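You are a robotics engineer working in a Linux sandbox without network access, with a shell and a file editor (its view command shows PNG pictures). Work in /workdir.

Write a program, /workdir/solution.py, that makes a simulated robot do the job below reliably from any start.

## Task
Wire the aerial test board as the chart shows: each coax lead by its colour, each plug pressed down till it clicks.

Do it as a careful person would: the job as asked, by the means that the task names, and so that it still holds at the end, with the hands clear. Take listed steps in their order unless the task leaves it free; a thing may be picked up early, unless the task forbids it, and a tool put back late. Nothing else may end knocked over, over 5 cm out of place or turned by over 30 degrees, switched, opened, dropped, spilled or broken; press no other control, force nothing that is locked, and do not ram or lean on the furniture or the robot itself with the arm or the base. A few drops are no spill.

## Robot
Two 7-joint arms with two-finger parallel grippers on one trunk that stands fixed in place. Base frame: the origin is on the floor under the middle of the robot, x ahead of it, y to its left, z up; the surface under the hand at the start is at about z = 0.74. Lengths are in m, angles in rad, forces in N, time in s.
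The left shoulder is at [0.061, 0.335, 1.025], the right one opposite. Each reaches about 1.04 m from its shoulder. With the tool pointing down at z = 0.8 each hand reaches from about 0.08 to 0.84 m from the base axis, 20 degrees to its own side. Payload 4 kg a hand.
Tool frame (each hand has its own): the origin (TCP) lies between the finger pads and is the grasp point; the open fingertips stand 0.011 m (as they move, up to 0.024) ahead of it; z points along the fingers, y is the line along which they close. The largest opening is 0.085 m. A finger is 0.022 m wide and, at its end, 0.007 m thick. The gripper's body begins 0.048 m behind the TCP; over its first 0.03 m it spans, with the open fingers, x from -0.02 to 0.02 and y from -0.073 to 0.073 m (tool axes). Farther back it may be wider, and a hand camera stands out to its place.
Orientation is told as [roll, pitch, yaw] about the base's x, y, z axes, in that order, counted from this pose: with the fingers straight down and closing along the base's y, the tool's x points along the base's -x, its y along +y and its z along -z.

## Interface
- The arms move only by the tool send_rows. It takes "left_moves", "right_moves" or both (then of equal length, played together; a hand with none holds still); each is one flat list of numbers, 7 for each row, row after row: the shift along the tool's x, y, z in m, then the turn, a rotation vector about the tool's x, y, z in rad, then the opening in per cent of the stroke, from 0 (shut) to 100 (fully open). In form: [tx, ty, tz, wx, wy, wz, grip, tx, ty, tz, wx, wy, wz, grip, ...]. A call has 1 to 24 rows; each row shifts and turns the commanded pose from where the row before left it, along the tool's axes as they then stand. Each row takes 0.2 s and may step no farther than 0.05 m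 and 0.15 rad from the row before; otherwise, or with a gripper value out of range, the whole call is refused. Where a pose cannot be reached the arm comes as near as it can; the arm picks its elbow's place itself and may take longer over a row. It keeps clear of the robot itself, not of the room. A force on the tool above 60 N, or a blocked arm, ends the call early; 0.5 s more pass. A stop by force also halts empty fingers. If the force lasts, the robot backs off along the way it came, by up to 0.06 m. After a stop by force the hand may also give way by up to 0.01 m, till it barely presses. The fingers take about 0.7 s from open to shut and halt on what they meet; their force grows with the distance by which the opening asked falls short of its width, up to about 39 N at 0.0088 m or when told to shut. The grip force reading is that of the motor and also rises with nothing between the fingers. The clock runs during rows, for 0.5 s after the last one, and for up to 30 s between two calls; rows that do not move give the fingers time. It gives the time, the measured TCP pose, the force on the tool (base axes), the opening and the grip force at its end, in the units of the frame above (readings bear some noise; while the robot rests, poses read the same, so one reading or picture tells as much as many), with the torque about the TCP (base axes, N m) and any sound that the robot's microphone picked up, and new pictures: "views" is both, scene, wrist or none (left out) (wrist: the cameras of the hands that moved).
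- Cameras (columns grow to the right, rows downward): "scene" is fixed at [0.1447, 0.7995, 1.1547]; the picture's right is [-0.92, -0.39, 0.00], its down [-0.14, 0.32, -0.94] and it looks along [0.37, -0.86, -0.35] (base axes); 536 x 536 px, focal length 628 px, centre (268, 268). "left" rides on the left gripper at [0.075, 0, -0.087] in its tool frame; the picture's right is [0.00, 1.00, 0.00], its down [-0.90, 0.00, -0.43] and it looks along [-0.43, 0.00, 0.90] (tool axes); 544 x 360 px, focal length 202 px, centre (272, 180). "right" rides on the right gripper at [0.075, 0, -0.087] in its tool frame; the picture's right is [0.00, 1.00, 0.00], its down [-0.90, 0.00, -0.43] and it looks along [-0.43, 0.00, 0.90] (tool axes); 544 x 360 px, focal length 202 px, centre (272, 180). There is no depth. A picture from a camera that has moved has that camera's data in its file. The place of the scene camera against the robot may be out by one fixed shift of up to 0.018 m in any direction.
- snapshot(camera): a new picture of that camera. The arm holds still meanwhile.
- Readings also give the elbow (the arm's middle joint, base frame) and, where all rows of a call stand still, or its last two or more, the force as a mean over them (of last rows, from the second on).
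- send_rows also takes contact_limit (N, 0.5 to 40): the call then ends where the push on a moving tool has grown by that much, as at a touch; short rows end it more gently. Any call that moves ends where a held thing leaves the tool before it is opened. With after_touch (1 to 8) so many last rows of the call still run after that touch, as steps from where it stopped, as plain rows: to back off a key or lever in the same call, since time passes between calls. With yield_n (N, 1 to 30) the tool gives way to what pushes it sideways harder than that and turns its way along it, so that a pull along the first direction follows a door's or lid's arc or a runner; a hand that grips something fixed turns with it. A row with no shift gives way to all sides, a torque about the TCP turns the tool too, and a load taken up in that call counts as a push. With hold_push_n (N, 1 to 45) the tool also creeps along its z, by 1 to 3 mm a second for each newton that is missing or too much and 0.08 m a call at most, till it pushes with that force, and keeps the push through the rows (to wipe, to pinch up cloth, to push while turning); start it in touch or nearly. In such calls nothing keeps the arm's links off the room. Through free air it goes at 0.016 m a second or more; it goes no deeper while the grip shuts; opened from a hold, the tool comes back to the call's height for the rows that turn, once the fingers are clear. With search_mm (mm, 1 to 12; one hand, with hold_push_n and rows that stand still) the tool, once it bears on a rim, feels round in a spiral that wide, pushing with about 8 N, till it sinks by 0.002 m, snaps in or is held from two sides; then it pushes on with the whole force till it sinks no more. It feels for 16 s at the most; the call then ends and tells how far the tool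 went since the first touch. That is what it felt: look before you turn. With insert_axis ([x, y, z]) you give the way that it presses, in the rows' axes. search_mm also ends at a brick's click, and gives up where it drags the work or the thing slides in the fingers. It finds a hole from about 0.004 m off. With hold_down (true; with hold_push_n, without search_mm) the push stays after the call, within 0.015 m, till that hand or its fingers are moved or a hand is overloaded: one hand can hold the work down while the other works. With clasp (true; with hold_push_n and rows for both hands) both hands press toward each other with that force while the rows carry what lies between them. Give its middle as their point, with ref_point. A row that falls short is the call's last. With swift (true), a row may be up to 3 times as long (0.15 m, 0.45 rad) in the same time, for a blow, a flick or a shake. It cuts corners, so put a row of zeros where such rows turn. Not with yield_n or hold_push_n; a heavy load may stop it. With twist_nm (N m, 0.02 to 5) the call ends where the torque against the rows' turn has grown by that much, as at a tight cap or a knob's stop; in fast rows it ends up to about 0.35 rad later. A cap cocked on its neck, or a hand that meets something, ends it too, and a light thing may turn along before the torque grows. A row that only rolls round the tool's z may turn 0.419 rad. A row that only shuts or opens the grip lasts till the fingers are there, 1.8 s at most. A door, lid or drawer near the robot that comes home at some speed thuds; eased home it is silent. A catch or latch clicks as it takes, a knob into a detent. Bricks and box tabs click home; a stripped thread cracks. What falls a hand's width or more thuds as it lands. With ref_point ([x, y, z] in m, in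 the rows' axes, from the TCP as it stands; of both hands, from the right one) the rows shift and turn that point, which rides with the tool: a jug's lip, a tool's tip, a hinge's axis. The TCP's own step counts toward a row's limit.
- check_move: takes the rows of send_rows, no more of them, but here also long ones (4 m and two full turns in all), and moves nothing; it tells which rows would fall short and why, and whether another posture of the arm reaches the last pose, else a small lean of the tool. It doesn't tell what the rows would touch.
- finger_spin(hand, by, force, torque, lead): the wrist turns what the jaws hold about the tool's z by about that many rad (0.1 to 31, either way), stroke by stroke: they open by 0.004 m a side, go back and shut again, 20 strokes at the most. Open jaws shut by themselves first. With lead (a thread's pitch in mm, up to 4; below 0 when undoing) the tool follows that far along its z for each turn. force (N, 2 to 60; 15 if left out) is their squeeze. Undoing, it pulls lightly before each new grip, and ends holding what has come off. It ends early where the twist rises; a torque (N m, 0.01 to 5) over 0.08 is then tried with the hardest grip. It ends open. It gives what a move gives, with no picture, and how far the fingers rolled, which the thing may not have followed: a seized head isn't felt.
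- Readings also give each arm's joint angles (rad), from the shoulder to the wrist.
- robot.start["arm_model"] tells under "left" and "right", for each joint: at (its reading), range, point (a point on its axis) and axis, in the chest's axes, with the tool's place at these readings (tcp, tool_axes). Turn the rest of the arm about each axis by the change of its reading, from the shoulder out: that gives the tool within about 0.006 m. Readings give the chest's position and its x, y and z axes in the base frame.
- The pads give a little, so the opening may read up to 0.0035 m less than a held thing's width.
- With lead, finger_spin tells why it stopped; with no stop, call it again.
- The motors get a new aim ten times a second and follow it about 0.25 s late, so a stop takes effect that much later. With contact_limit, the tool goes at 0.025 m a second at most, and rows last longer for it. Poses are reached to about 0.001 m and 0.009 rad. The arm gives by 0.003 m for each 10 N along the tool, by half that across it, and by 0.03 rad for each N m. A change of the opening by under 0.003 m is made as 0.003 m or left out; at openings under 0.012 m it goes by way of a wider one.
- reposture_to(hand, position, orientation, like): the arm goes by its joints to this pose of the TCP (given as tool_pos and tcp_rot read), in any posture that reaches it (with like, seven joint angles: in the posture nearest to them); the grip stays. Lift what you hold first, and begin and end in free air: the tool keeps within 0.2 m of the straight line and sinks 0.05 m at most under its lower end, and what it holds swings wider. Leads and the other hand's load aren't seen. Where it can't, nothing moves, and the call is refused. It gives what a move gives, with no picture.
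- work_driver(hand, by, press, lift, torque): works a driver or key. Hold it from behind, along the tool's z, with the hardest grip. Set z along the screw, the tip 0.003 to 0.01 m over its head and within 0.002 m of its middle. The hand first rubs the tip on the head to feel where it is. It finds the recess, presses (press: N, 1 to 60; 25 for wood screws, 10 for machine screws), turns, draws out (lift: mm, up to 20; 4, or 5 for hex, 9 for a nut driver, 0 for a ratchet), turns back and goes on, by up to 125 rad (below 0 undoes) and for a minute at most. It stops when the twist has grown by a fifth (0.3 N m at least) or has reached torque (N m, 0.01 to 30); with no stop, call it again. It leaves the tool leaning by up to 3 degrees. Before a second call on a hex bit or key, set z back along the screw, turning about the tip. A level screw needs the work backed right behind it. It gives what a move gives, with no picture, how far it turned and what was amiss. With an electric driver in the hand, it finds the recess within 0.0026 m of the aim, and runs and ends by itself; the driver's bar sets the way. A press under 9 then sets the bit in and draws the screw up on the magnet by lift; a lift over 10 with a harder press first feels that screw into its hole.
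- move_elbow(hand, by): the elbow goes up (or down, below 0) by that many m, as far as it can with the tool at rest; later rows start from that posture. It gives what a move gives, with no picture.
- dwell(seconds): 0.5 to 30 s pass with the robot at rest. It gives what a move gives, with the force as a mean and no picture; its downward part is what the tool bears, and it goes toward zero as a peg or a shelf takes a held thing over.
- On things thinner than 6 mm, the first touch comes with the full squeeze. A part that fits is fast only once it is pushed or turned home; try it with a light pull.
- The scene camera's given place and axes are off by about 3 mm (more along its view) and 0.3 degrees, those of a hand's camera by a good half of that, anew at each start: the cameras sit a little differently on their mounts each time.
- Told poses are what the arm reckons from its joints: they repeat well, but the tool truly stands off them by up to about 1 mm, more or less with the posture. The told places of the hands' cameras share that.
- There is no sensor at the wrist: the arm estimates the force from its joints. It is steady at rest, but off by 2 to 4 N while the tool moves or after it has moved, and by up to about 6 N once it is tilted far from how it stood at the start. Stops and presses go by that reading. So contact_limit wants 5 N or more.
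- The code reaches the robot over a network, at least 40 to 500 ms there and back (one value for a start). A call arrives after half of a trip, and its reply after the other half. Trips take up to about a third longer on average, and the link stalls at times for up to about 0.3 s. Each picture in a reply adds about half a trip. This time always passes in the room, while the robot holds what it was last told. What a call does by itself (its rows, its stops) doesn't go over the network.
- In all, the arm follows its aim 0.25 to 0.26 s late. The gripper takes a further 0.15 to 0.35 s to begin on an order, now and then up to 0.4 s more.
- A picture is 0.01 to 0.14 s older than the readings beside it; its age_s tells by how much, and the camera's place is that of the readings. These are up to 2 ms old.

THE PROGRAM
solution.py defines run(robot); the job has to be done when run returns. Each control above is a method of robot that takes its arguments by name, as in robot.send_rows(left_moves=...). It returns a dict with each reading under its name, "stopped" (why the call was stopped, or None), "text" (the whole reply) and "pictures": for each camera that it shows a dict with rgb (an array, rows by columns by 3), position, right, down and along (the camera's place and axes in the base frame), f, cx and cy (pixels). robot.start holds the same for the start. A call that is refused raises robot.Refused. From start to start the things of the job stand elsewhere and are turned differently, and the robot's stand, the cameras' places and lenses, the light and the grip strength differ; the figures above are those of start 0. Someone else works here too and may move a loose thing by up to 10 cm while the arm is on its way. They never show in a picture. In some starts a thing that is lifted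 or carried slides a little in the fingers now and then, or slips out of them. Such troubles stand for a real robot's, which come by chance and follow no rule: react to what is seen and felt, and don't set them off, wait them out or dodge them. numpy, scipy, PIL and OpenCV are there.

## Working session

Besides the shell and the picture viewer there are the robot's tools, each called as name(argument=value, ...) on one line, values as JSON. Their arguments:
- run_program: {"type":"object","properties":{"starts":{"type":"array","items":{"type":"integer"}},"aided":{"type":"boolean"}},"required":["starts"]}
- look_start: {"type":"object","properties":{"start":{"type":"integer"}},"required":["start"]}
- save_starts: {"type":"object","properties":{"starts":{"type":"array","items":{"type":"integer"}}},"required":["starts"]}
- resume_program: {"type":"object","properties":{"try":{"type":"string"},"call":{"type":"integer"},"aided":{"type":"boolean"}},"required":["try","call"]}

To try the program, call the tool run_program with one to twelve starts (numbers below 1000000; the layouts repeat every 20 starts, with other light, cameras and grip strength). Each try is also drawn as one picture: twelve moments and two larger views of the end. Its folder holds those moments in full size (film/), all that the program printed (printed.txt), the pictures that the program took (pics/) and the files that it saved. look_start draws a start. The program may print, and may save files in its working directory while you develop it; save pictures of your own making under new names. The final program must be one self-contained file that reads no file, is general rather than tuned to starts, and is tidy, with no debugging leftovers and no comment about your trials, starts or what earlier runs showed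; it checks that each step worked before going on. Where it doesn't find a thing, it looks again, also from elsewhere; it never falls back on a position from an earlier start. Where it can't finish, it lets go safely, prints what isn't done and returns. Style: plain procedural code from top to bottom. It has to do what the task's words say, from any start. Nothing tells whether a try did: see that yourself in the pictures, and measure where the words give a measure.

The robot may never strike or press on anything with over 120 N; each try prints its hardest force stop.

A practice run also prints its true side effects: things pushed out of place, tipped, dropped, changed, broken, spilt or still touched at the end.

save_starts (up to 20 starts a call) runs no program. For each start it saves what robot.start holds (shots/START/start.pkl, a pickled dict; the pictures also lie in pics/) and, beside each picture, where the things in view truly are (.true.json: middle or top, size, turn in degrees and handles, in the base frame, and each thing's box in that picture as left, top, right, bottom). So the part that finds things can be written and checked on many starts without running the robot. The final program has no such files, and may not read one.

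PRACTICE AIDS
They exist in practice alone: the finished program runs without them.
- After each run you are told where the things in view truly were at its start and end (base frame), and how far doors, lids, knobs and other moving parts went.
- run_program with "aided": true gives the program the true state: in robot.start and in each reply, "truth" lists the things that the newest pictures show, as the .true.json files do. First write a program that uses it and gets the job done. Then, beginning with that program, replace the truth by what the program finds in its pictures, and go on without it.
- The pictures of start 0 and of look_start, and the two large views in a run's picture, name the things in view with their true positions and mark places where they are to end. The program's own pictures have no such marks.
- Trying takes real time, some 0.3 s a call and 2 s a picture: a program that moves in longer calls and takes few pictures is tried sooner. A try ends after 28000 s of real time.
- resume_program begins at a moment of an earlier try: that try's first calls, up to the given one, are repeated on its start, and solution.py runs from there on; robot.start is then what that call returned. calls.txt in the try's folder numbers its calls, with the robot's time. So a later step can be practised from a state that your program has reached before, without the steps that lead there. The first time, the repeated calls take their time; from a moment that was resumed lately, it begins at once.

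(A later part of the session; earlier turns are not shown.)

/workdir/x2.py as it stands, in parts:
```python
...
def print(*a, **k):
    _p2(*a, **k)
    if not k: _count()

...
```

View /tmp/ends068.png

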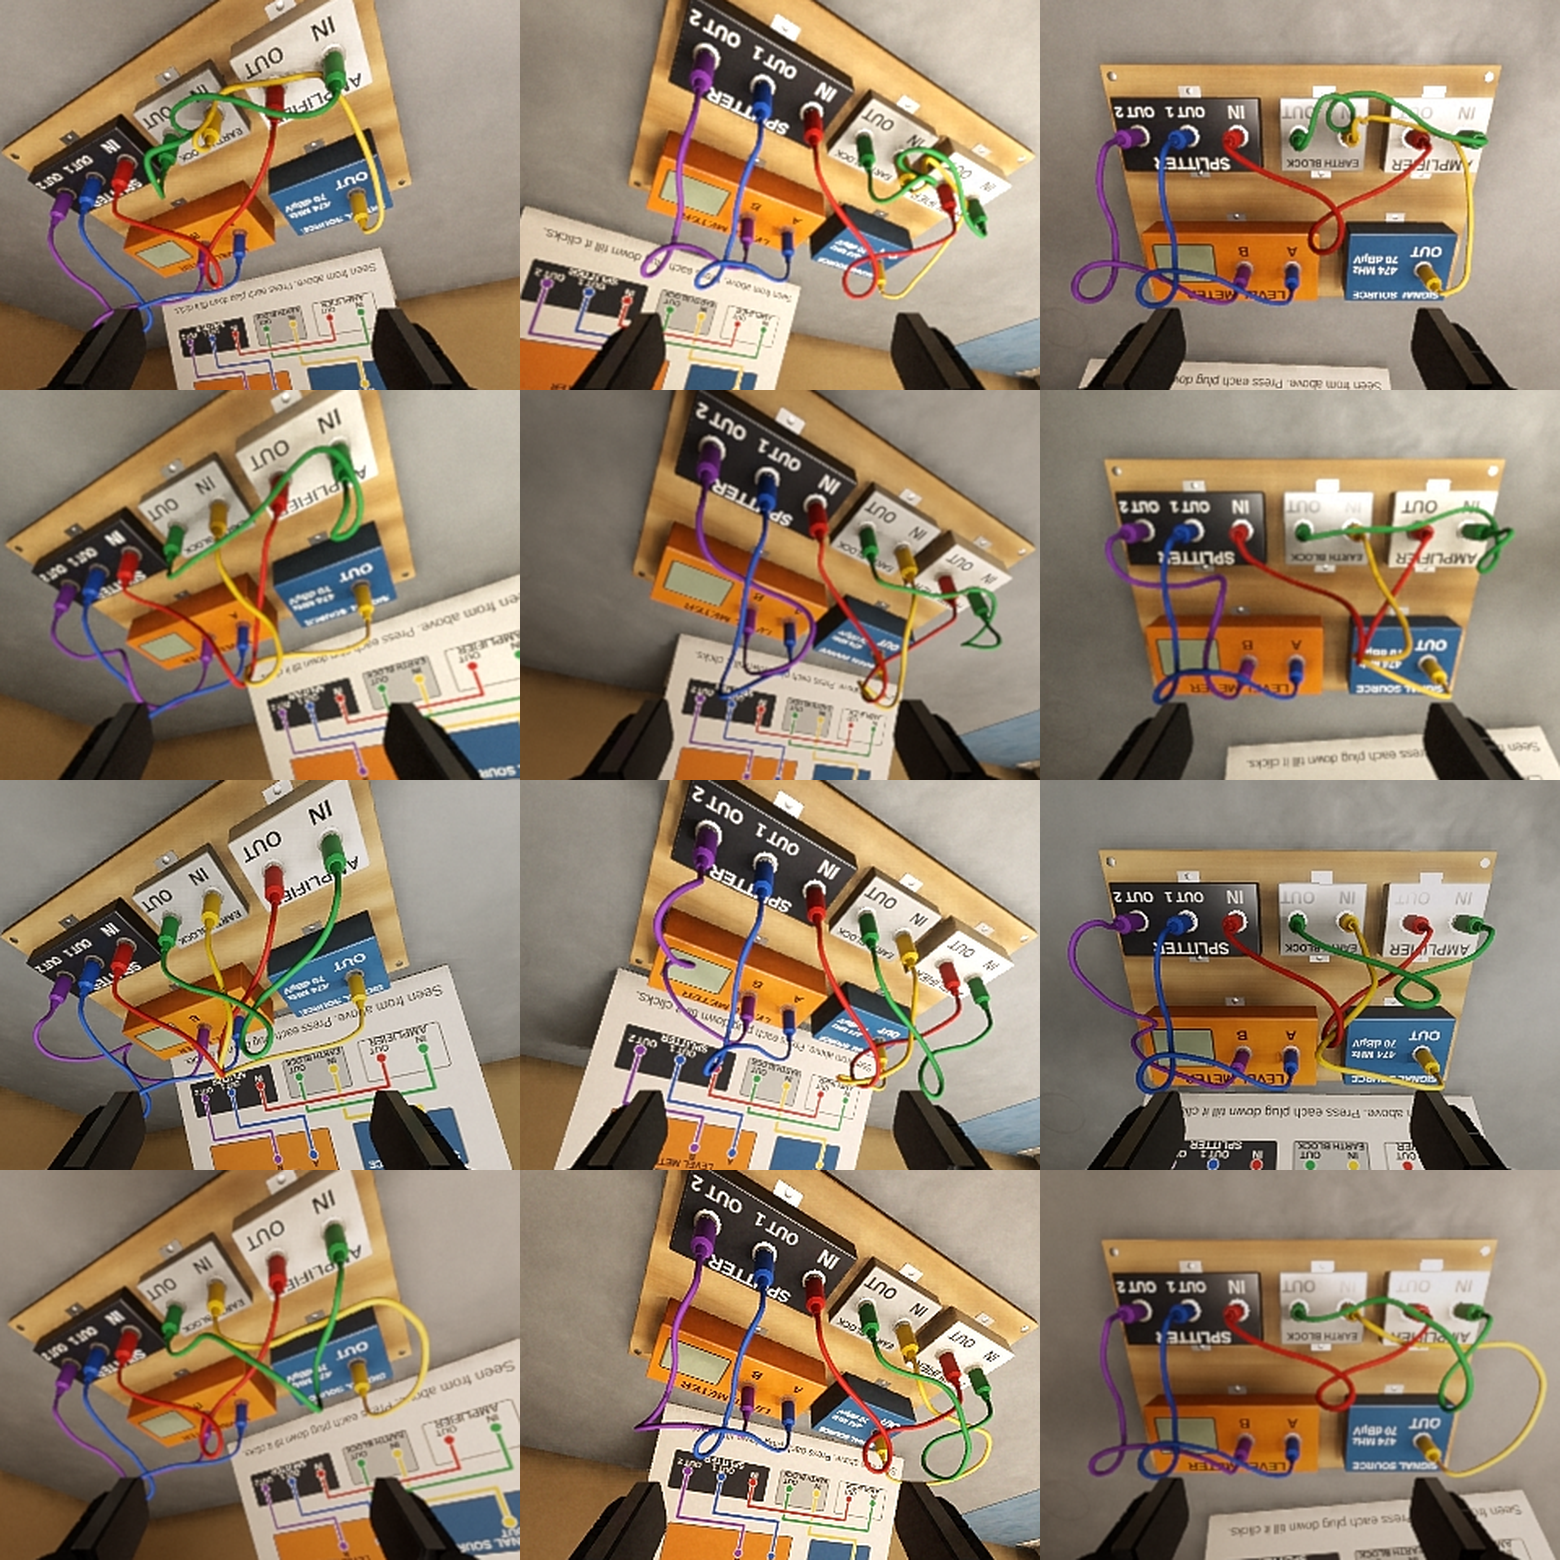

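run_program(starts=[504,505,506,507,508,509,510,511,552,574,598,600])

```text
start 504: the program ran to its end; ended at 817 s after 396 calls; force stops 0; side effects: none; picture: runs/069_start504/film.png
truly, at the start (base frame, m): yellow coax lead middle [0.531, 0.175, 0.743]; yellow coax plug middle [0.443, 0.226, 0.747], turned -108.0 degrees; yellow coax plug middle [0.43, 0.185, 0.747], turned -108.0 degrees; green coax lead middle [0.385, 0.144, 0.743]; green coax plug middle [0.282, 0.131, 0.747], turned -62.0 degrees; green coax plug middle [0.302, 0.092, 0.747], turned -62.0 degrees; red coax lead middle [0.353, 0.309, 0.743]; red coax plug middle [0.251, 0.317, 0.747], turned -82.0 degrees; red coax plug middle [0.257, 0.273, 0.747], turned -82.0 degrees; blue coax lead middle [0.545, -0.465, 0.745]; blue coax plug middle [0.451, -0.494, 0.747], turned -61.0 degrees; blue coax plug middle [0.458, -0.52, 0.747], turned -68.0 degrees; purple coax lead middle [0.545, -0.405, 0.745]; purple coax plug middle [0.445, -0.371, 0.747], turned -99.0 degrees; purple coax plug middle [0.448, -0.413, 0.747], turned -101.0 degrees; wiring chart middle [0.748, -0.142, 0.873], turned -96.0 degrees
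truly, at the end (base frame, m): yellow coax lead middle [0.444, -0.079, 0.88]; yellow coax plug middle [0.5, -0.005, 0.812], turned 137.0 degrees; yellow coax plug middle [0.37, -0.09, 0.79], turned -123.0 degrees; green coax lead middle [0.393, -0.06, 0.865]; green coax plug middle [0.37, -0.136, 0.79], turned -94.0 degrees; green coax plug middle [0.37, 0.014, 0.798], turned -89.0 degrees; red coax lead middle [0.395, -0.112, 0.866]; red coax plug middle [0.37, -0.193, 0.794], turned -128.0 degrees; red coax plug middle [0.37, -0.032, 0.798], turned -74.0 degrees; blue coax lead middle [0.444, -0.21, 0.873]; blue coax plug middle [0.37, -0.239, 0.794], turned -151.0 degrees; blue coax plug middle [0.5, -0.142, 0.812], turned -132.0 degrees; purple coax lead middle [0.444, -0.258, 0.872]; purple coax plug middle [0.37, -0.284, 0.794], turned -152.0 degrees; purple coax plug middle [0.5, -0.192, 0.812], turned -119.0 degrees
done: all leads are wired as the chart shows, and every plug has clicked

start 505: the program ran to its end; ended at 792 s after 395 calls; force stops 0; side effects: none; picture: runs/069_start505/film.png
truly, at the start (base frame, m): yellow coax lead middle [0.45, 0.307, 0.743]; yellow coax plug middle [0.35, 0.324, 0.747], turned -87.0 degrees; yellow coax plug middle [0.352, 0.28, 0.747], turned -87.0 degrees; green coax lead middle [0.435, 0.225, 0.743]; green coax plug middle [0.335, 0.235, 0.747], turned -87.0 degrees; green coax plug middle [0.337, 0.191, 0.747], turned -87.0 degrees; red coax lead middle [0.487, 0.403, 0.743]; red coax plug middle [0.386, 0.419, 0.747], turned -86.0 degrees; red coax plug middle [0.389, 0.375, 0.747], turned -86.0 degrees; blue coax lead middle [0.457, -0.303, 0.743]; blue coax plug middle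 [0.356, -0.287, 0.747], turned -60.0 degrees; blue coax plug middle [0.377, -0.325, 0.747], turned -60.0 degrees; purple coax lead middle [0.6, -0.241, 0.743]; purple coax plug middle [0.498, -0.241, 0.747], turned -77.0 degrees; purple coax plug middle [0.508, -0.284, 0.747], turned -77.0 degrees; wiring chart middle [0.803, -0.07, 0.873], turned -90.0 degrees
truly, at the end (base frame, m): yellow coax lead middle [0.539, 0.075, 0.875]; yellow coax plug middle [0.47, 0.06, 0.79], turned -108.0 degrees; yellow coax plug middle [0.6, 0.145, 0.812], turned -62.0 degrees; green coax lead middle [0.483, 0.088, 0.871]; green coax plug middle [0.469, 0.014, 0.79], turned -132.0 degrees; green coax plug middle [0.47, 0.164, 0.798], turned -79.0 degrees; red coax lead middle [0.499, 0.037, 0.869]; red coax plug middle [0.47, -0.043, 0.794], turned -115.0 degrees; red coax plug middle [0.47, 0.118, 0.798], turned -70.0 degrees; blue coax lead middle [0.534, -0.039, 0.882]; blue coax plug middle [0.47, -0.089, 0.794], turned -120.0 degrees; blue coax plug middle [0.6, 0.007, 0.812], turned 156.0 degrees; purple coax lead middle [0.527, -0.065, 0.878]; purple coax plug middle [0.47, -0.135, 0.794], turned -119.0 degrees; purple coax plug middle [0.6, -0.043, 0.812], turned 21.0 degrees
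done: all leads are wired as the chart shows, and every plug has clicked

start 506: the program ran to its end; ended at 1537 s after 710 calls; force stops 0; side effects: none; picture: runs/069_start506/film.png
truly, at the start (base frame, m): yellow coax lead middle [0.352, 0.382, 0.75]; yellow coax plug middle [0.263, 0.35, 0.747], turned -70.0 degrees; yellow coax plug middle [0.278, 0.309, 0.747], turned -70.0 degrees; green coax lead middle [0.446, 0.291, 0.743]; green coax plug middle [0.373, 0.357, 0.747], turned -127.0 degrees; green coax plug middle [0.346, 0.322, 0.747], turned -127.0 degrees; red coax lead middle [0.36, 0.401, 0.743]; red coax plug middle [0.268, 0.444, 0.747], turned -102.0 degrees; red coax plug middle [0.259, 0.401, 0.747], turned -102.0 degrees; blue coax lead middle [0.483, -0.317, 0.743]; blue coax plug middle [0.386, -0.289, 0.747], turned -93.0 degrees; blue coax plug middle [0.38, -0.332, 0.747], turned -94.0 degrees; purple coax lead middle [0.568, -0.228, 0.743]; purple coax plug middle [0.475, -0.184, 0.747], turned -104.0 degrees; purple coax plug middle [0.468, -0.225, 0.747], turned -104.0 degrees; wiring chart middle [0.685, 0.183, 0.873], turned -82.0 degrees
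truly, at the end (base frame, m): yellow coax lead middle [0.435, 0.13, 0.879]; yellow coax plug middle [0.37, 0.11, 0.79], turned -20.0 degrees; yellow coax plug middle [0.5, 0.195, 0.812], turned -61.0 degrees; green coax lead middle [0.366, 0.118, 0.866]; green coax plug middle [0.37, 0.214, 0.798], turned 137.0 degrees; green coax plug middle [0.37, 0.064, 0.79], turned -55.0 degrees; red coax lead middle [0.393, 0.09, 0.87]; red coax plug middle [0.37, 0.007, 0.794], turned -94.0 degrees; red coax plug middle [0.37, 0.168, 0.798], turned -59.0 degrees; blue coax lead middle [0.45, -0.015, 0.864]; blue coax plug middle [0.37, -0.038, 0.794], turned -133.0 degrees; blue coax plug middle [0.5, 0.057, 0.812], turned -159.0 degrees; purple coax lead middle [0.422, -0.048, 0.856]; purple coax plug middle [0.369, -0.085, 0.794], turned -57.0 degrees; purple coax plug middle [0.5, 0.007, 0.812], turned -49.0 degrees
red lead: the plug slipped out of the fingers
purple lead: the plug slipped out of the fingers
purple lead: the plug slipped out of the fingers
purple lead: no hand can take the lead
done: all leads are wired as the chart shows, and every plug has clicked

start 507: the program ran to its end; ended at 972 s after 507 calls; force stops 0; side effects: none; picture: runs/069_start507/film.png
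truly, at the start (base frame, m): yellow coax lead middle [0.706, 0.278, 0.743]; yellow coax plug middle [0.61, 0.313, 0.747], turned -98.0 degrees; yellow coax plug middle [0.604, 0.27, 0.747], turned -98.0 degrees; green coax lead middle [0.557, 0.182, 0.743]; green coax plug middle [0.479, 0.236, 0.747], turned -125.0 degrees; green coax plug middle [0.453, 0.2, 0.747], turned -125.0 degrees; red coax lead middle [0.508, 0.446, 0.743]; red coax plug middle [0.413, 0.407, 0.747], turned -55.0 degrees; red coax plug middle [0.438, 0.371, 0.747], turned -55.0 degrees; blue coax lead middle [0.623, -0.371, 0.743]; blue coax plug middle [0.524, -0.347, 0.747], turned -91.0 degrees; blue coax plug middle [0.523, -0.391, 0.747], turned -91.0 degrees; purple coax lead middle [0.568, -0.317, 0.745]; purple coax plug middle [0.489, -0.264, 0.747], turned -123.0 degrees; purple coax plug middle [0.465, -0.3, 0.747], turned -123.0 degrees; wiring chart middle [0.857, -0.101, 0.873], turned -95.0 degrees
truly, at the end (base frame, m): yellow coax lead middle [0.577, 0.044, 0.882]; yellow coax plug middle [0.65, 0.095, 0.812], turned -17.0 degrees; yellow coax plug middle [0.52, 0.01, 0.79], turned -132.0 degrees; green coax lead middle [0.53, 0.033, 0.872]; green coax plug middle [0.52, -0.036, 0.79], turned -99.0 degrees; green coax plug middle [0.52, 0.114, 0.799], turned -77.0 degrees; red coax lead middle [0.543, -0.008, 0.865]; red coax plug middle [0.52, -0.093, 0.794], turned -121.0 degrees; red coax plug middle [0.521, 0.068, 0.798], turned -74.0 degrees; blue coax lead middle [0.589, -0.101, 0.879]; blue coax plug middle [0.52, -0.139, 0.794], turned -120.0 degrees; blue coax plug middle [0.65, -0.042, 0.812], turned -122.0 degrees; purple coax lead middle [0.571,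 -0.119, 0.869]; purple coax plug middle [0.52, -0.185, 0.794], turned -133.0 degrees; purple coax plug middle [0.651, -0.093, 0.812], turned 60.0 degrees
purple lead: something was in the fingers' way
purple lead: something was in the fingers' way
done: all leads are wired as the chart shows, and every plug has clicked

start 508: the program ran to its end; ended at 854 s after 409 calls; force stops 0; side effects: none; picture: runs/069_start508/film.png
truly, at the start (base frame, m): yellow coax lead middle [0.467, 0.393, 0.743]; yellow coax plug middle [0.366, 0.386, 0.747], turned -74.0 degrees; yellow coax plug middle [0.378, 0.344, 0.747], turned -74.0 degrees; green coax lead middle [0.348, 0.231, 0.743]; green coax plug middle [0.246, 0.237, 0.747], turned -80.0 degrees; green coax plug middle [0.253, 0.194, 0.747], turned -80.0 degrees; red coax lead middle [0.518, 0.466, 0.743]; red coax plug middle [0.423, 0.503, 0.747], turned -98.0 degrees; red coax plug middle [0.416, 0.459, 0.747], turned -98.0 degrees; blue coax lead middle [0.351, -0.277, 0.743]; blue coax plug middle [0.254, -0.247, 0.747], turned -95.0 degrees; blue coax plug middle [0.25, -0.291, 0.747], turned -95.0 degrees; purple coax lead middle [0.444, -0.289, 0.744]; purple coax plug middle [0.355, -0.241, 0.747], turned -104.0 degrees; purple coax plug middle [0.342, -0.285, 0.748], turned -106.0 degrees; wiring chart middle [0.743, 0.142, 0.873], turned -92.0 degrees
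truly, at the end (base frame, m): yellow coax lead middle [0.438, 0.076, 0.876]; yellow coax plug middle [0.37, 0.06, 0.79], turned -99.0 degrees; yellow coax plug middle [0.5, 0.145, 0.812], turned -59.0 degrees; green coax lead middle [0.383, 0.08, 0.883]; green coax plug middle [0.37, 0.164, 0.798], turned 138.0 degrees; green coax plug middle [0.37, 0.014, 0.79], turned -45.0 degrees; red coax lead middle [0.397, 0.039, 0.869]; red coax plug middle [0.37, -0.042, 0.794], turned -141.0 degrees; red coax plug middle [0.37, 0.118, 0.798], turned -58.0 degrees; blue coax lead middle [0.437, -0.05, 0.883]; blue coax plug middle [0.37, -0.089, 0.794], turned -133.0 degrees; blue coax plug middle [0.5, 0.007, 0.812], turned -147.0 degrees; purple coax lead middle [0.424, -0.067, 0.873]; purple coax plug middle [0.37, -0.135, 0.794], turned -131.0 degrees; purple coax plug middle [0.5, -0.043, 0.812], turned 69.0 degrees
purple lead: the plug slipped out of the fingers
done: all leads are wired as the chart shows, and every plug has clicked

start 509: the program ran to its end; ended at 759 s after 403 calls; force stops 0; side effects: none; picture: runs/069_start509/film.png
truly, at the start (base frame, m): yellow coax lead middle [0.34, 0.295, 0.745]; yellow coax plug middle [0.262, 0.359, 0.747], turned -118.0 degrees; yellow coax plug middle [0.245, 0.327, 0.747], turned -119.0 degrees; green coax lead middle [0.364, 0.24, 0.745]; green coax plug middle [0.269, 0.209, 0.747], turned -61.0 degrees; green coax plug middle [0.28, 0.183, 0.747], turned -66.0 degrees; red coax lead middle [0.412, 0.412, 0.743]; red coax plug middle [0.316, 0.447, 0.747], turned -97.0 degrees; red coax plug middle [0.311, 0.403, 0.747], turned -97.0 degrees; blue coax lead middle [0.336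, -0.441, 0.743]; blue coax plug middle [0.266, -0.367, 0.747], turned -124.0 degrees; blue coax plug middle [0.241, -0.403, 0.747], turned -124.0 degrees; purple coax lead middle [0.474, -0.302, 0.743]; purple coax plug middle [0.376, -0.276, 0.747], turned -92.0 degrees; purple coax plug middle [0.374, -0.32, 0.747], turned -92.0 degrees; wiring chart middle [0.748, -0.083, 0.873], turned -83.0 degrees
truly, at the end (base frame, m): yellow coax lead middle [0.44, 0.031, 0.873]; yellow coax plug middle [0.37, 0.01, 0.79], turned -156.0 degrees; yellow coax plug middle [0.5, 0.095, 0.812], turned -69.0 degrees; green coax lead middle [0.39, 0.038, 0.868]; green coax plug middle [0.37, -0.036, 0.79], turned -129.0 degrees; green coax plug middle [0.37, 0.114, 0.798], turned -75.0 degrees; red coax lead middle [0.401, -0.01, 0.869]; red coax plug middle [0.37, -0.093, 0.794], turned -106.0 degrees; red coax plug middle [0.37, 0.068, 0.798], turned -77.0 degrees; blue coax lead middle [0.443, -0.107, 0.878]; blue coax plug middle [0.37, -0.139, 0.794], turned -130.0 degrees; blue coax plug middle [0.5, -0.043, 0.812], turned -140.0 degrees; purple coax lead middle [0.419, -0.11, 0.865]; purple coax plug middle [0.37, -0.185, 0.794], turned -133.0 degrees; purple coax plug middle [0.5, -0.093, 0.812], turned 85.0 degrees
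yellow lead: the left arm was stopped: stopped (left hand): the held thing left the tool; the commanded pose is now the measured one
done: all leads are wired as the chart shows, and every plug has clicked

start 510: the program ran to its end; ended at 786 s after 381 calls; force stops 0; side effects: none; picture: runs/069_start510/film.png
truly, at the start (base frame, m): yellow coax lead middle [0.434, 0.159, 0.743]; yellow coax plug middle [0.345, 0.159, 0.747], turned -98.0 degrees; yellow coax plug middle [0.34, 0.116, 0.747], turned -98.0 degrees; green coax lead middle [0.606, 0.139, 0.743]; green coax plug middle [0.521, 0.193, 0.747], turned -112.0 degrees; green coax plug middle [0.505, 0.152, 0.747], turned -112.0 degrees; red coax lead middle [0.441, 0.286, 0.743]; red coax plug middle [0.34, 0.268, 0.747], turned -67.0 degrees; red coax plug middle [0.357, 0.227, 0.747], turned -67.0 degrees; blue coax lead middle [0.665, -0.433, 0.743]; blue coax plug middle [0.563, -0.436, 0.747], turned -76.0 degrees; blue coax plug middle [0.573, -0.478, 0.747], turned -76.0 degrees; purple coax lead middle [0.458, -0.346, 0.743]; purple coax plug middle [0.371, -0.295, 0.747], turned -108.0 degrees; purple coax plug middle [0.357, -0.337, 0.747], turned -108.0 degrees; wiring chart middle [0.792, 0.004, 0.873], turned -90.0 degrees
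truly, at the end (base frame, m): yellow coax lead middle [0.53, -0.02, 0.881]; yellow coax plug middle [0.47, -0.04, 0.79], turned -12.0 degrees; yellow coax plug middle [0.6, 0.045, 0.812], turned -48.0 degrees; green coax lead middle [0.479, -0.013, 0.872]; green coax plug middle [0.47, -0.086, 0.79], turned -98.0 degrees; green coax plug middle [0.47, 0.064, 0.799], turned -77.0 degrees; red coax lead middle [0.492, -0.062, 0.871]; red coax plug middle [0.47, -0.143, 0.794], turned -113.0 degrees; red coax plug middle [0.47, 0.018, 0.798], turned -61.0 degrees; blue coax lead middle [0.534, -0.147, 0.882]; blue coax plug middle [0.47, -0.189, 0.794], turned -134.0 degrees; blue coax plug middle [0.6, -0.093, 0.812], turned -129.0 degrees; purple coax lead middle [0.53, -0.173, 0.878]; purple coax plug middle [0.47, -0.235, 0.794], turned -133.0 degrees; purple coax plug middle [0.601, -0.144, 0.812], turned 58.0 degrees
done: all leads are wired as the chart shows, and every plug has clicked

start 511: the program ran to its end; ended at 778 s after 379 calls; force stops 0; side effects: none; picture: runs/069_start511/film.png
truly, at the start (base frame, m): yellow coax lead middle [0.415, 0.275, 0.749]; yellow coax plug middle [0.323, 0.317, 0.747], turned -102.0 degrees; yellow coax plug middle [0.314, 0.274, 0.747], turned -102.0 degrees; green coax lead middle [0.558, 0.35, 0.743]; green coax plug middle [0.456, 0.353, 0.747], turned -79.0 degrees; green coax plug middle [0.465, 0.31, 0.747], turned -79.0 degrees; red coax lead middle [0.459, 0.419, 0.743]; red coax plug middle [0.357, 0.426, 0.747], turned -81.0 degrees; red coax plug middle [0.364, 0.382, 0.747], turned -81.0 degrees; blue coax lead middle [0.419, -0.232, 0.744]; blue coax plug middle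 [0.327, -0.21, 0.747], turned -90.0 degrees; blue coax plug middle [0.327, -0.254, 0.747], turned -90.0 degrees; purple coax lead middle [0.586, -0.252, 0.743]; purple coax plug middle [0.507, -0.188, 0.747], turned -117.0 degrees; purple coax plug middle [0.488, -0.227, 0.747], turned -117.0 degrees; wiring chart middle [0.757, 0.171, 0.873], turned -85.0 degrees
truly, at the end (base frame, m): yellow coax lead middle [0.487, 0.126, 0.874]; yellow coax plug middle [0.42, 0.11, 0.79], turned -84.0 degrees; yellow coax plug middle [0.55, 0.195, 0.812], turned -60.0 degrees; green coax lead middle [0.438, 0.136, 0.865]; green coax plug middle [0.42, 0.064, 0.79], turned -96.0 degrees; green coax plug middle [0.42, 0.214, 0.798], turned -163.0 degrees; red coax lead middle [0.447, 0.089, 0.869]; red coax plug middle [0.42, 0.007, 0.794], turned -130.0 degrees; red coax plug middle [0.42, 0.168, 0.798], turned -59.0 degrees; blue coax lead middle [0.502, 0.011, 0.879]; blue coax plug middle [0.42, -0.039, 0.794], turned -119.0 degrees; blue coax plug middle [0.55, 0.057, 0.812], turned 91.0 degrees; purple coax lead middle [0.481, -0.029, 0.889]; purple coax plug middle [0.42, -0.085, 0.794], turned -132.0 degrees; purple coax plug middle [0.55, 0.007, 0.812], turned 38.0 degrees
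done: all leads are wired as the chart shows, and every plug has clicked

start 552: the program ran to its end; ended at 760 s after 389 calls; force stops 0; side effects: none; picture: runs/069_start552/film.png
truly, at the start (base frame, m): yellow coax lead middle [0.534, 0.182, 0.743]; yellow coax plug middle [0.435, 0.206, 0.747], turned -91.0 degrees; yellow coax plug middle [0.434, 0.162, 0.747], turned -91.0 degrees; green coax lead middle [0.661, 0.138, 0.743]; green coax plug middle [0.569, 0.18, 0.747], turned -102.0 degrees; green coax plug middle [0.558, 0.137, 0.747], turned -101.0 degrees; red coax lead middle [0.51, 0.324, 0.743]; red coax plug middle [0.408, 0.314, 0.747], turned -71.0 degrees; red coax plug middle [0.422, 0.272, 0.747], turned -71.0 degrees; blue coax lead middle [0.527, -0.39, 0.745]; blue coax plug middle [0.428, -0.408, 0.748], turned -68.0 degrees; blue coax plug middle [0.444, -0.452, 0.747], turned -65.0 degrees; purple coax lead middle [0.492, -0.338, 0.745]; purple coax plug middle [0.417, -0.272, 0.747], turned -119.0 degrees; purple coax plug middle [0.394, -0.307, 0.747], turned -119.0 degrees
truly, at the end (base frame, m): yellow coax lead middle [0.588, -0.023, 0.875]; yellow coax plug middle [0.52, -0.039, 0.79], turned -112.0 degrees; yellow coax plug middle [0.65, 0.045, 0.812], turned -62.0 degrees; green coax lead middle [0.537, -0.013, 0.869]; green coax plug middle [0.52, -0.086, 0.79], turned -117.0 degrees; green coax plug middle [0.52, 0.064, 0.798], turned -92.0 degrees; red coax lead middle [0.547, -0.062, 0.869]; red coax plug middle [0.52, -0.143, 0.794], turned -106.0 degrees; red coax plug middle [0.52, 0.018, 0.798], turned -74.0 degrees; blue coax lead middle [0.597, -0.162, 0.871]; blue coax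 plug middle [0.52, -0.189, 0.794], turned -121.0 degrees; blue coax plug middle [0.65, -0.093, 0.812], turned -119.0 degrees; purple coax lead middle [0.595, -0.208, 0.871]; purple coax plug middle [0.52, -0.235, 0.794], turned -129.0 degrees; purple coax plug middle [0.65, -0.143, 0.812], turned -133.0 degrees
done: all leads are wired as the chart shows, and every plug has clicked

start 574: the program ran to its end; ended at 821 s after 430 calls; force stops 0; side effects: none; picture: runs/069_start574/film.png
truly, at the start (base frame, m): yellow coax lead middle [0.547, 0.369, 0.743]; yellow coax plug middle [0.443, 0.367, 0.747], turned -63.0 degrees; yellow coax plug middle [0.462, 0.328, 0.747], turned -63.0 degrees; green coax lead middle [0.579, 0.247, 0.743]; green coax plug middle [0.482, 0.28, 0.747], turned -96.0 degrees; green coax plug middle [0.478, 0.237, 0.747], turned -96.0 degrees; red coax lead middle [0.63, 0.407, 0.743]; red coax plug middle [0.546, 0.466, 0.747], turned -112.0 degrees; red coax plug middle [0.529, 0.425, 0.747], turned -112.0 degrees; blue coax lead middle [0.618, -0.332, 0.743]; blue coax plug middle [0.526, -0.288, 0.747], turned -103.0 degrees; blue coax plug middle [0.516, -0.331, 0.747], turned -103.0 degrees; purple coax lead middle [0.484, -0.223, 0.743]; purple coax plug middle [0.384, -0.245, 0.747], turned -65.0 degrees; purple coax plug middle [0.402, -0.285, 0.747], turned -65.0 degrees; wiring chart middle [0.817, -0.066, 0.873], turned -108.0 degrees
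truly, at the end (base frame, m): yellow coax lead middle [0.545, 0.092, 0.885]; yellow coax plug middle [0.47, 0.06, 0.79], turned -125.0 degrees; yellow coax plug middle [0.6, 0.145, 0.812], turned -64.0 degrees; green coax lead middle [0.482, 0.08, 0.883]; green coax plug middle [0.47, 0.164, 0.798], turned 137.0 degrees; green coax plug middle [0.47, 0.014, 0.79], turned -49.0 degrees; red coax lead middle [0.488, 0.039, 0.87]; red coax plug middle [0.471, -0.043, 0.794], turned -115.0 degrees; red coax plug middle [0.47, 0.118, 0.798], turned -59.0 degrees; blue coax lead middle [0.548, -0.062, 0.871]; blue coax plug middle [0.47, -0.089, 0.794], turned -114.0 degrees; blue coax plug middle [0.6, 0.007, 0.812], turned -123.0 degrees; purple coax lead middle [0.548, -0.111, 0.868]; purple coax plug middle [0.47, -0.135, 0.794], turned -140.0 degrees; purple coax plug middle [0.6, -0.043, 0.812], turned -115.0 degrees
red lead: something was in the fingers' way
red lead: something was in the fingers' way
done: all leads are wired as the chart shows, and every plug has clicked

start 598: the program ran to its end; ended at 852 s after 393 calls; force stops 0; side effects: none; picture: runs/069_start598/film.png
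truly, at the start (base frame, m): yellow coax lead middle [0.356, 0.221, 0.743]; yellow coax plug middle [0.28, 0.289, 0.747], turned -119.0 degrees; yellow coax plug middle [0.259, 0.25, 0.747], turned -119.0 degrees; green coax lead middle [0.369, 0.13, 0.743]; green coax plug middle [0.286, 0.18, 0.747], turned -120.0 degrees; green coax plug middle [0.265, 0.142, 0.747], turned -120.0 degrees; red coax lead middle [0.448, 0.327, 0.743]; red coax plug middle [0.354, 0.366, 0.747], turned -99.0 degrees; red coax plug middle [0.346, 0.323, 0.747], turned -99.0 degrees; blue coax lead middle [0.532, -0.437, 0.743]; blue coax plug middle [0.44, -0.393, 0.747], turned -103.0 degrees; blue coax plug middle [0.43, -0.436, 0.747], turned -103.0 degrees; purple coax lead middle [0.412, -0.354, 0.743]; purple coax plug middle [0.317, -0.321, 0.747], turned -99.0 degrees; purple coax plug middle [0.31, -0.364, 0.747], turned -100.0 degrees; wiring chart middle [0.733, 0.029, 0.873], turned -85.0 degrees
truly, at the end (base frame, m): yellow coax lead middle [0.439, -0.018, 0.873]; yellow coax plug middle [0.369, -0.039, 0.79], turned -159.0 degrees; yellow coax plug middle [0.5, 0.045, 0.812], turned -77.0 degrees; green coax lead middle [0.387, -0.016, 0.869]; green coax plug middle [0.369, -0.086, 0.79], turned -99.0 degrees; green coax plug middle [0.37, 0.064, 0.798], turned -90.0 degrees; red coax lead middle [0.401, -0.059, 0.869]; red coax plug middle [0.37, -0.143, 0.794], turned -112.0 degrees; red coax plug middle [0.37, 0.018, 0.798], turned -74.0 degrees; blue coax lead middle [0.441, -0.154, 0.881]; blue coax plug middle [0.37, -0.189, 0.794], turned -136.0 degrees; blue coax plug middle [0.5, -0.092, 0.812], turned -146.0 degrees; purple coax lead middle [0.423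, -0.168, 0.87]; purple coax plug middle [0.37, -0.235, 0.794], turned -147.0 degrees; purple coax plug middle [0.501, -0.144, 0.812], turned 77.0 degrees
done: all leads are wired as the chart shows, and every plug has clicked

start 600: the program ran to its end; ended at 844 s after 435 calls; force stops 0; side effects: none; picture: runs/069_start600/film.png
truly, at the start (base frame, m): yellow coax lead middle [0.466, 0.192, 0.743]; yellow coax plug middle [0.365, 0.203, 0.747], turned -84.0 degrees; yellow coax plug middle [0.369, 0.16, 0.747], turned -84.0 degrees; green coax lead middle [0.573, 0.23, 0.743]; green coax plug middle [0.477, 0.194, 0.747], turned -57.0 degrees; green coax plug middle [0.502, 0.158, 0.747], turned -57.0 degrees; red coax lead middle [0.609, 0.338, 0.743]; red coax plug middle [0.527, 0.399, 0.747], turned -114.0 degrees; red coax plug middle [0.509, 0.359, 0.747], turned -114.0 degrees; blue coax lead middle [0.526, -0.473, 0.743]; blue coax plug middle [0.427, -0.446, 0.747], turned -93.0 degrees; blue coax plug middle [0.425, -0.49, 0.747], turned -93.0 degrees; purple coax lead middle [0.454, -0.271, 0.75]; purple coax plug middle [0.354, -0.245, 0.747], turned -65.0 degrees; purple coax plug middle [0.372, -0.285, 0.747], turned -65.0 degrees; wiring chart middle [0.78, -0.071, 0.873], turned -91.0 degrees
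truly, at the end (base frame, m): yellow coax lead middle [0.541, -0.026, 0.875]; yellow coax plug middle [0.471, -0.04, 0.79], turned -102.0 degrees; yellow coax plug middle [0.6, 0.045, 0.812], turned -62.0 degrees; green coax lead middle [0.486, -0.012, 0.87]; green coax plug middle [0.47, -0.086, 0.79], turned -120.0 degrees; green coax plug middle [0.47, 0.064, 0.798], turned -76.0 degrees; red coax lead middle [0.498, -0.063, 0.868]; red coax plug middle [0.47, -0.143, 0.794], turned -121.0 degrees; red coax plug middle [0.47, 0.018, 0.798], turned -77.0 degrees; blue coax lead middle [0.548, -0.164, 0.87]; blue coax plug middle [0.47, -0.189, 0.794], turned -135.0 degrees; blue coax plug middle [0.6, -0.093, 0.812], turned -133.0 degrees; purple coax lead middle [0.551, -0.204, 0.882]; purple coax plug middle [0.47, -0.235, 0.794], turned -75.0 degrees; purple coax plug middle [0.6, -0.143, 0.812], turned 55.0 degrees
done: all leads are wired as the chart shows, and every plug has clicked
```

View /workdir/runs/069_start506/film.png

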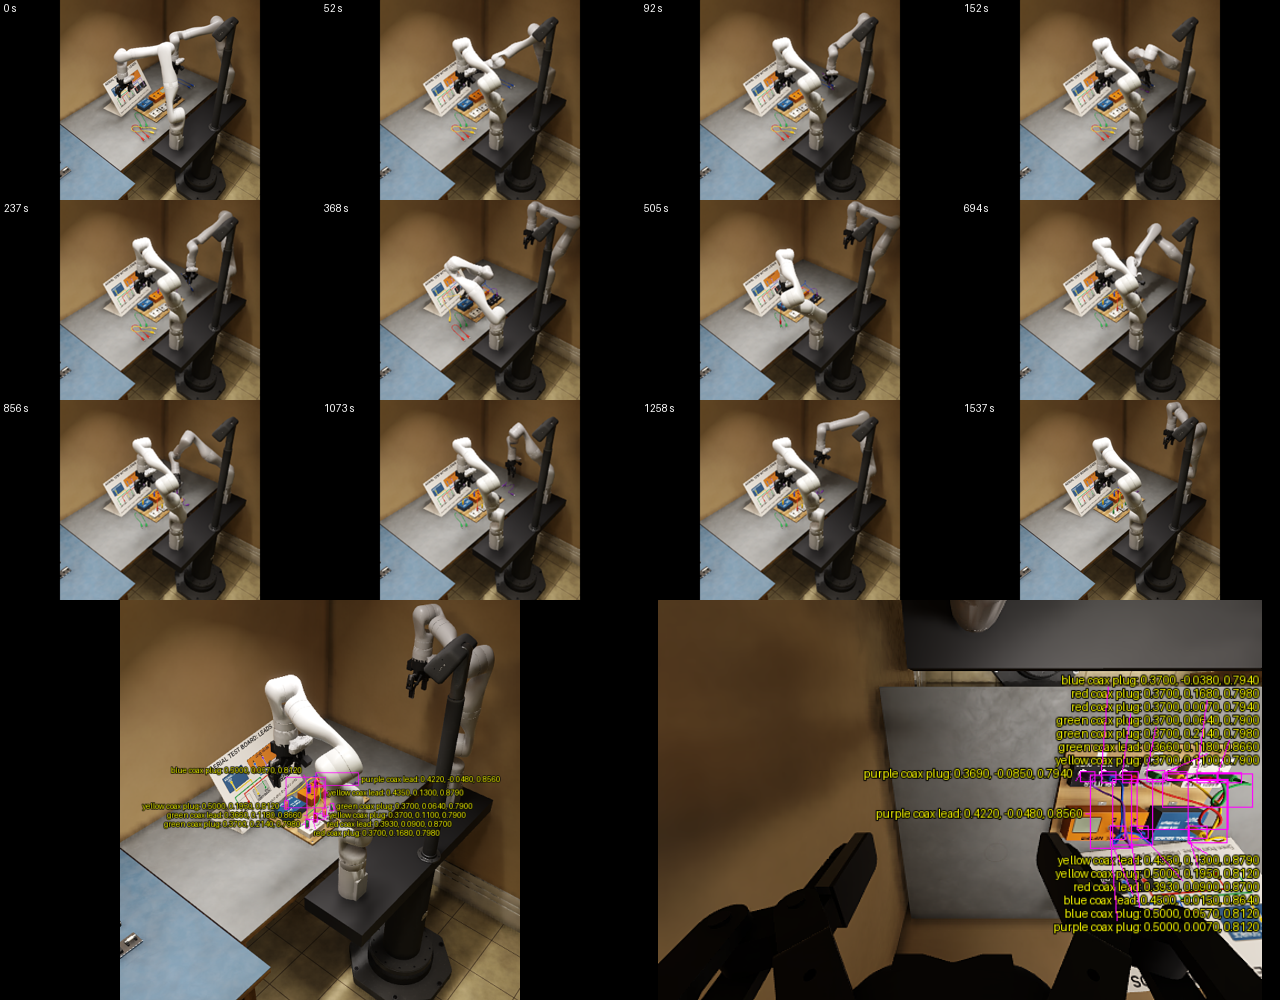

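```bash
cd /workdir && cmp solution.py solution_068.py && cmp solution.py runs/069_start600/solution.py && python3 - <<'E'
import glob
from PIL import Image
runs=sorted(glob.glob('runs/069_start*'))
W=Image.new('RGB',(4*400,3*300))
for k,r in enumerate(runs):
    f=sorted(glob.glob(r+'/pics/*.png'),key=lambda f:int(f.split('/')[-1].split('_')[0]))[-1]
    W.paste(Image.open(f).convert('RGB').crop((132,40,412,250)).resize((400,300),Image.LANCZOS),(400*(k%4),300*(k//4)))
W.save('/tmp/ends069.png'); print(runs)
E
for r in runs/068_start* runs/069_start*; do echo $r $(grep -c -E "slipped|left the tool" $r/printed.txt) $(wc -l < $r/printed.txt); done
```

```text
['runs/069_start504', 'runs/069_start505', 'runs/069_start506', 'runs/069_start507', 'runs/069_start508', 'runs/069_start509', 'runs/069_start510', 'runs/069_start511', 'runs/069_start552', 'runs/069_start574', 'runs/069_start598', 'runs/069_start600']
runs/068_start412 0 3
runs/068_start413 0 3
runs/068_start414 0 5
runs/068_start415 0 2
runs/068_start416 0 1
runs/068_start417 0 2
runs/068_start418 1 4
runs/068_start419 0 1
runs/068_start420 1 3
runs/068_start421 0 1
runs/068_start422 1 2
runs/068_start423 0 2
runs/069_start504 0 1
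runs/069_start505 0 1
runs/069_start506 3 5
runs/069_start507 0 3
runs/069_start508 1 2
runs/069_start509 1 2
runs/069_start510 0 1
runs/069_start511 0 1
runs/069_start552 0 1
runs/069_start574 0 3
runs/069_start598 0 1
runs/069_start600 0 1
```

View /tmp/ends069.png

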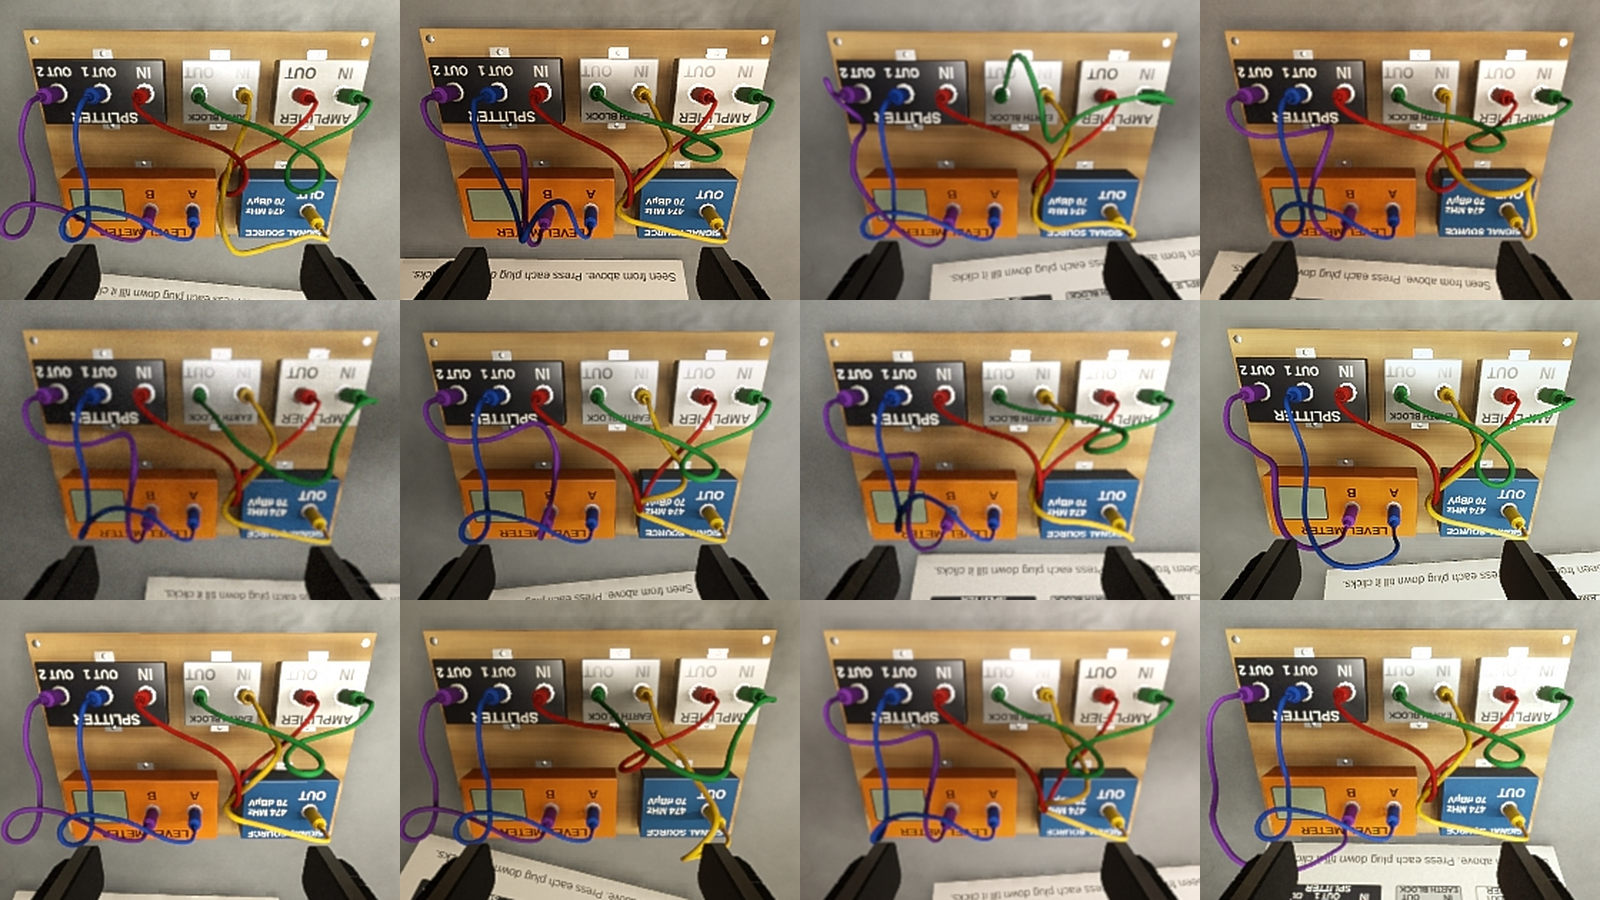

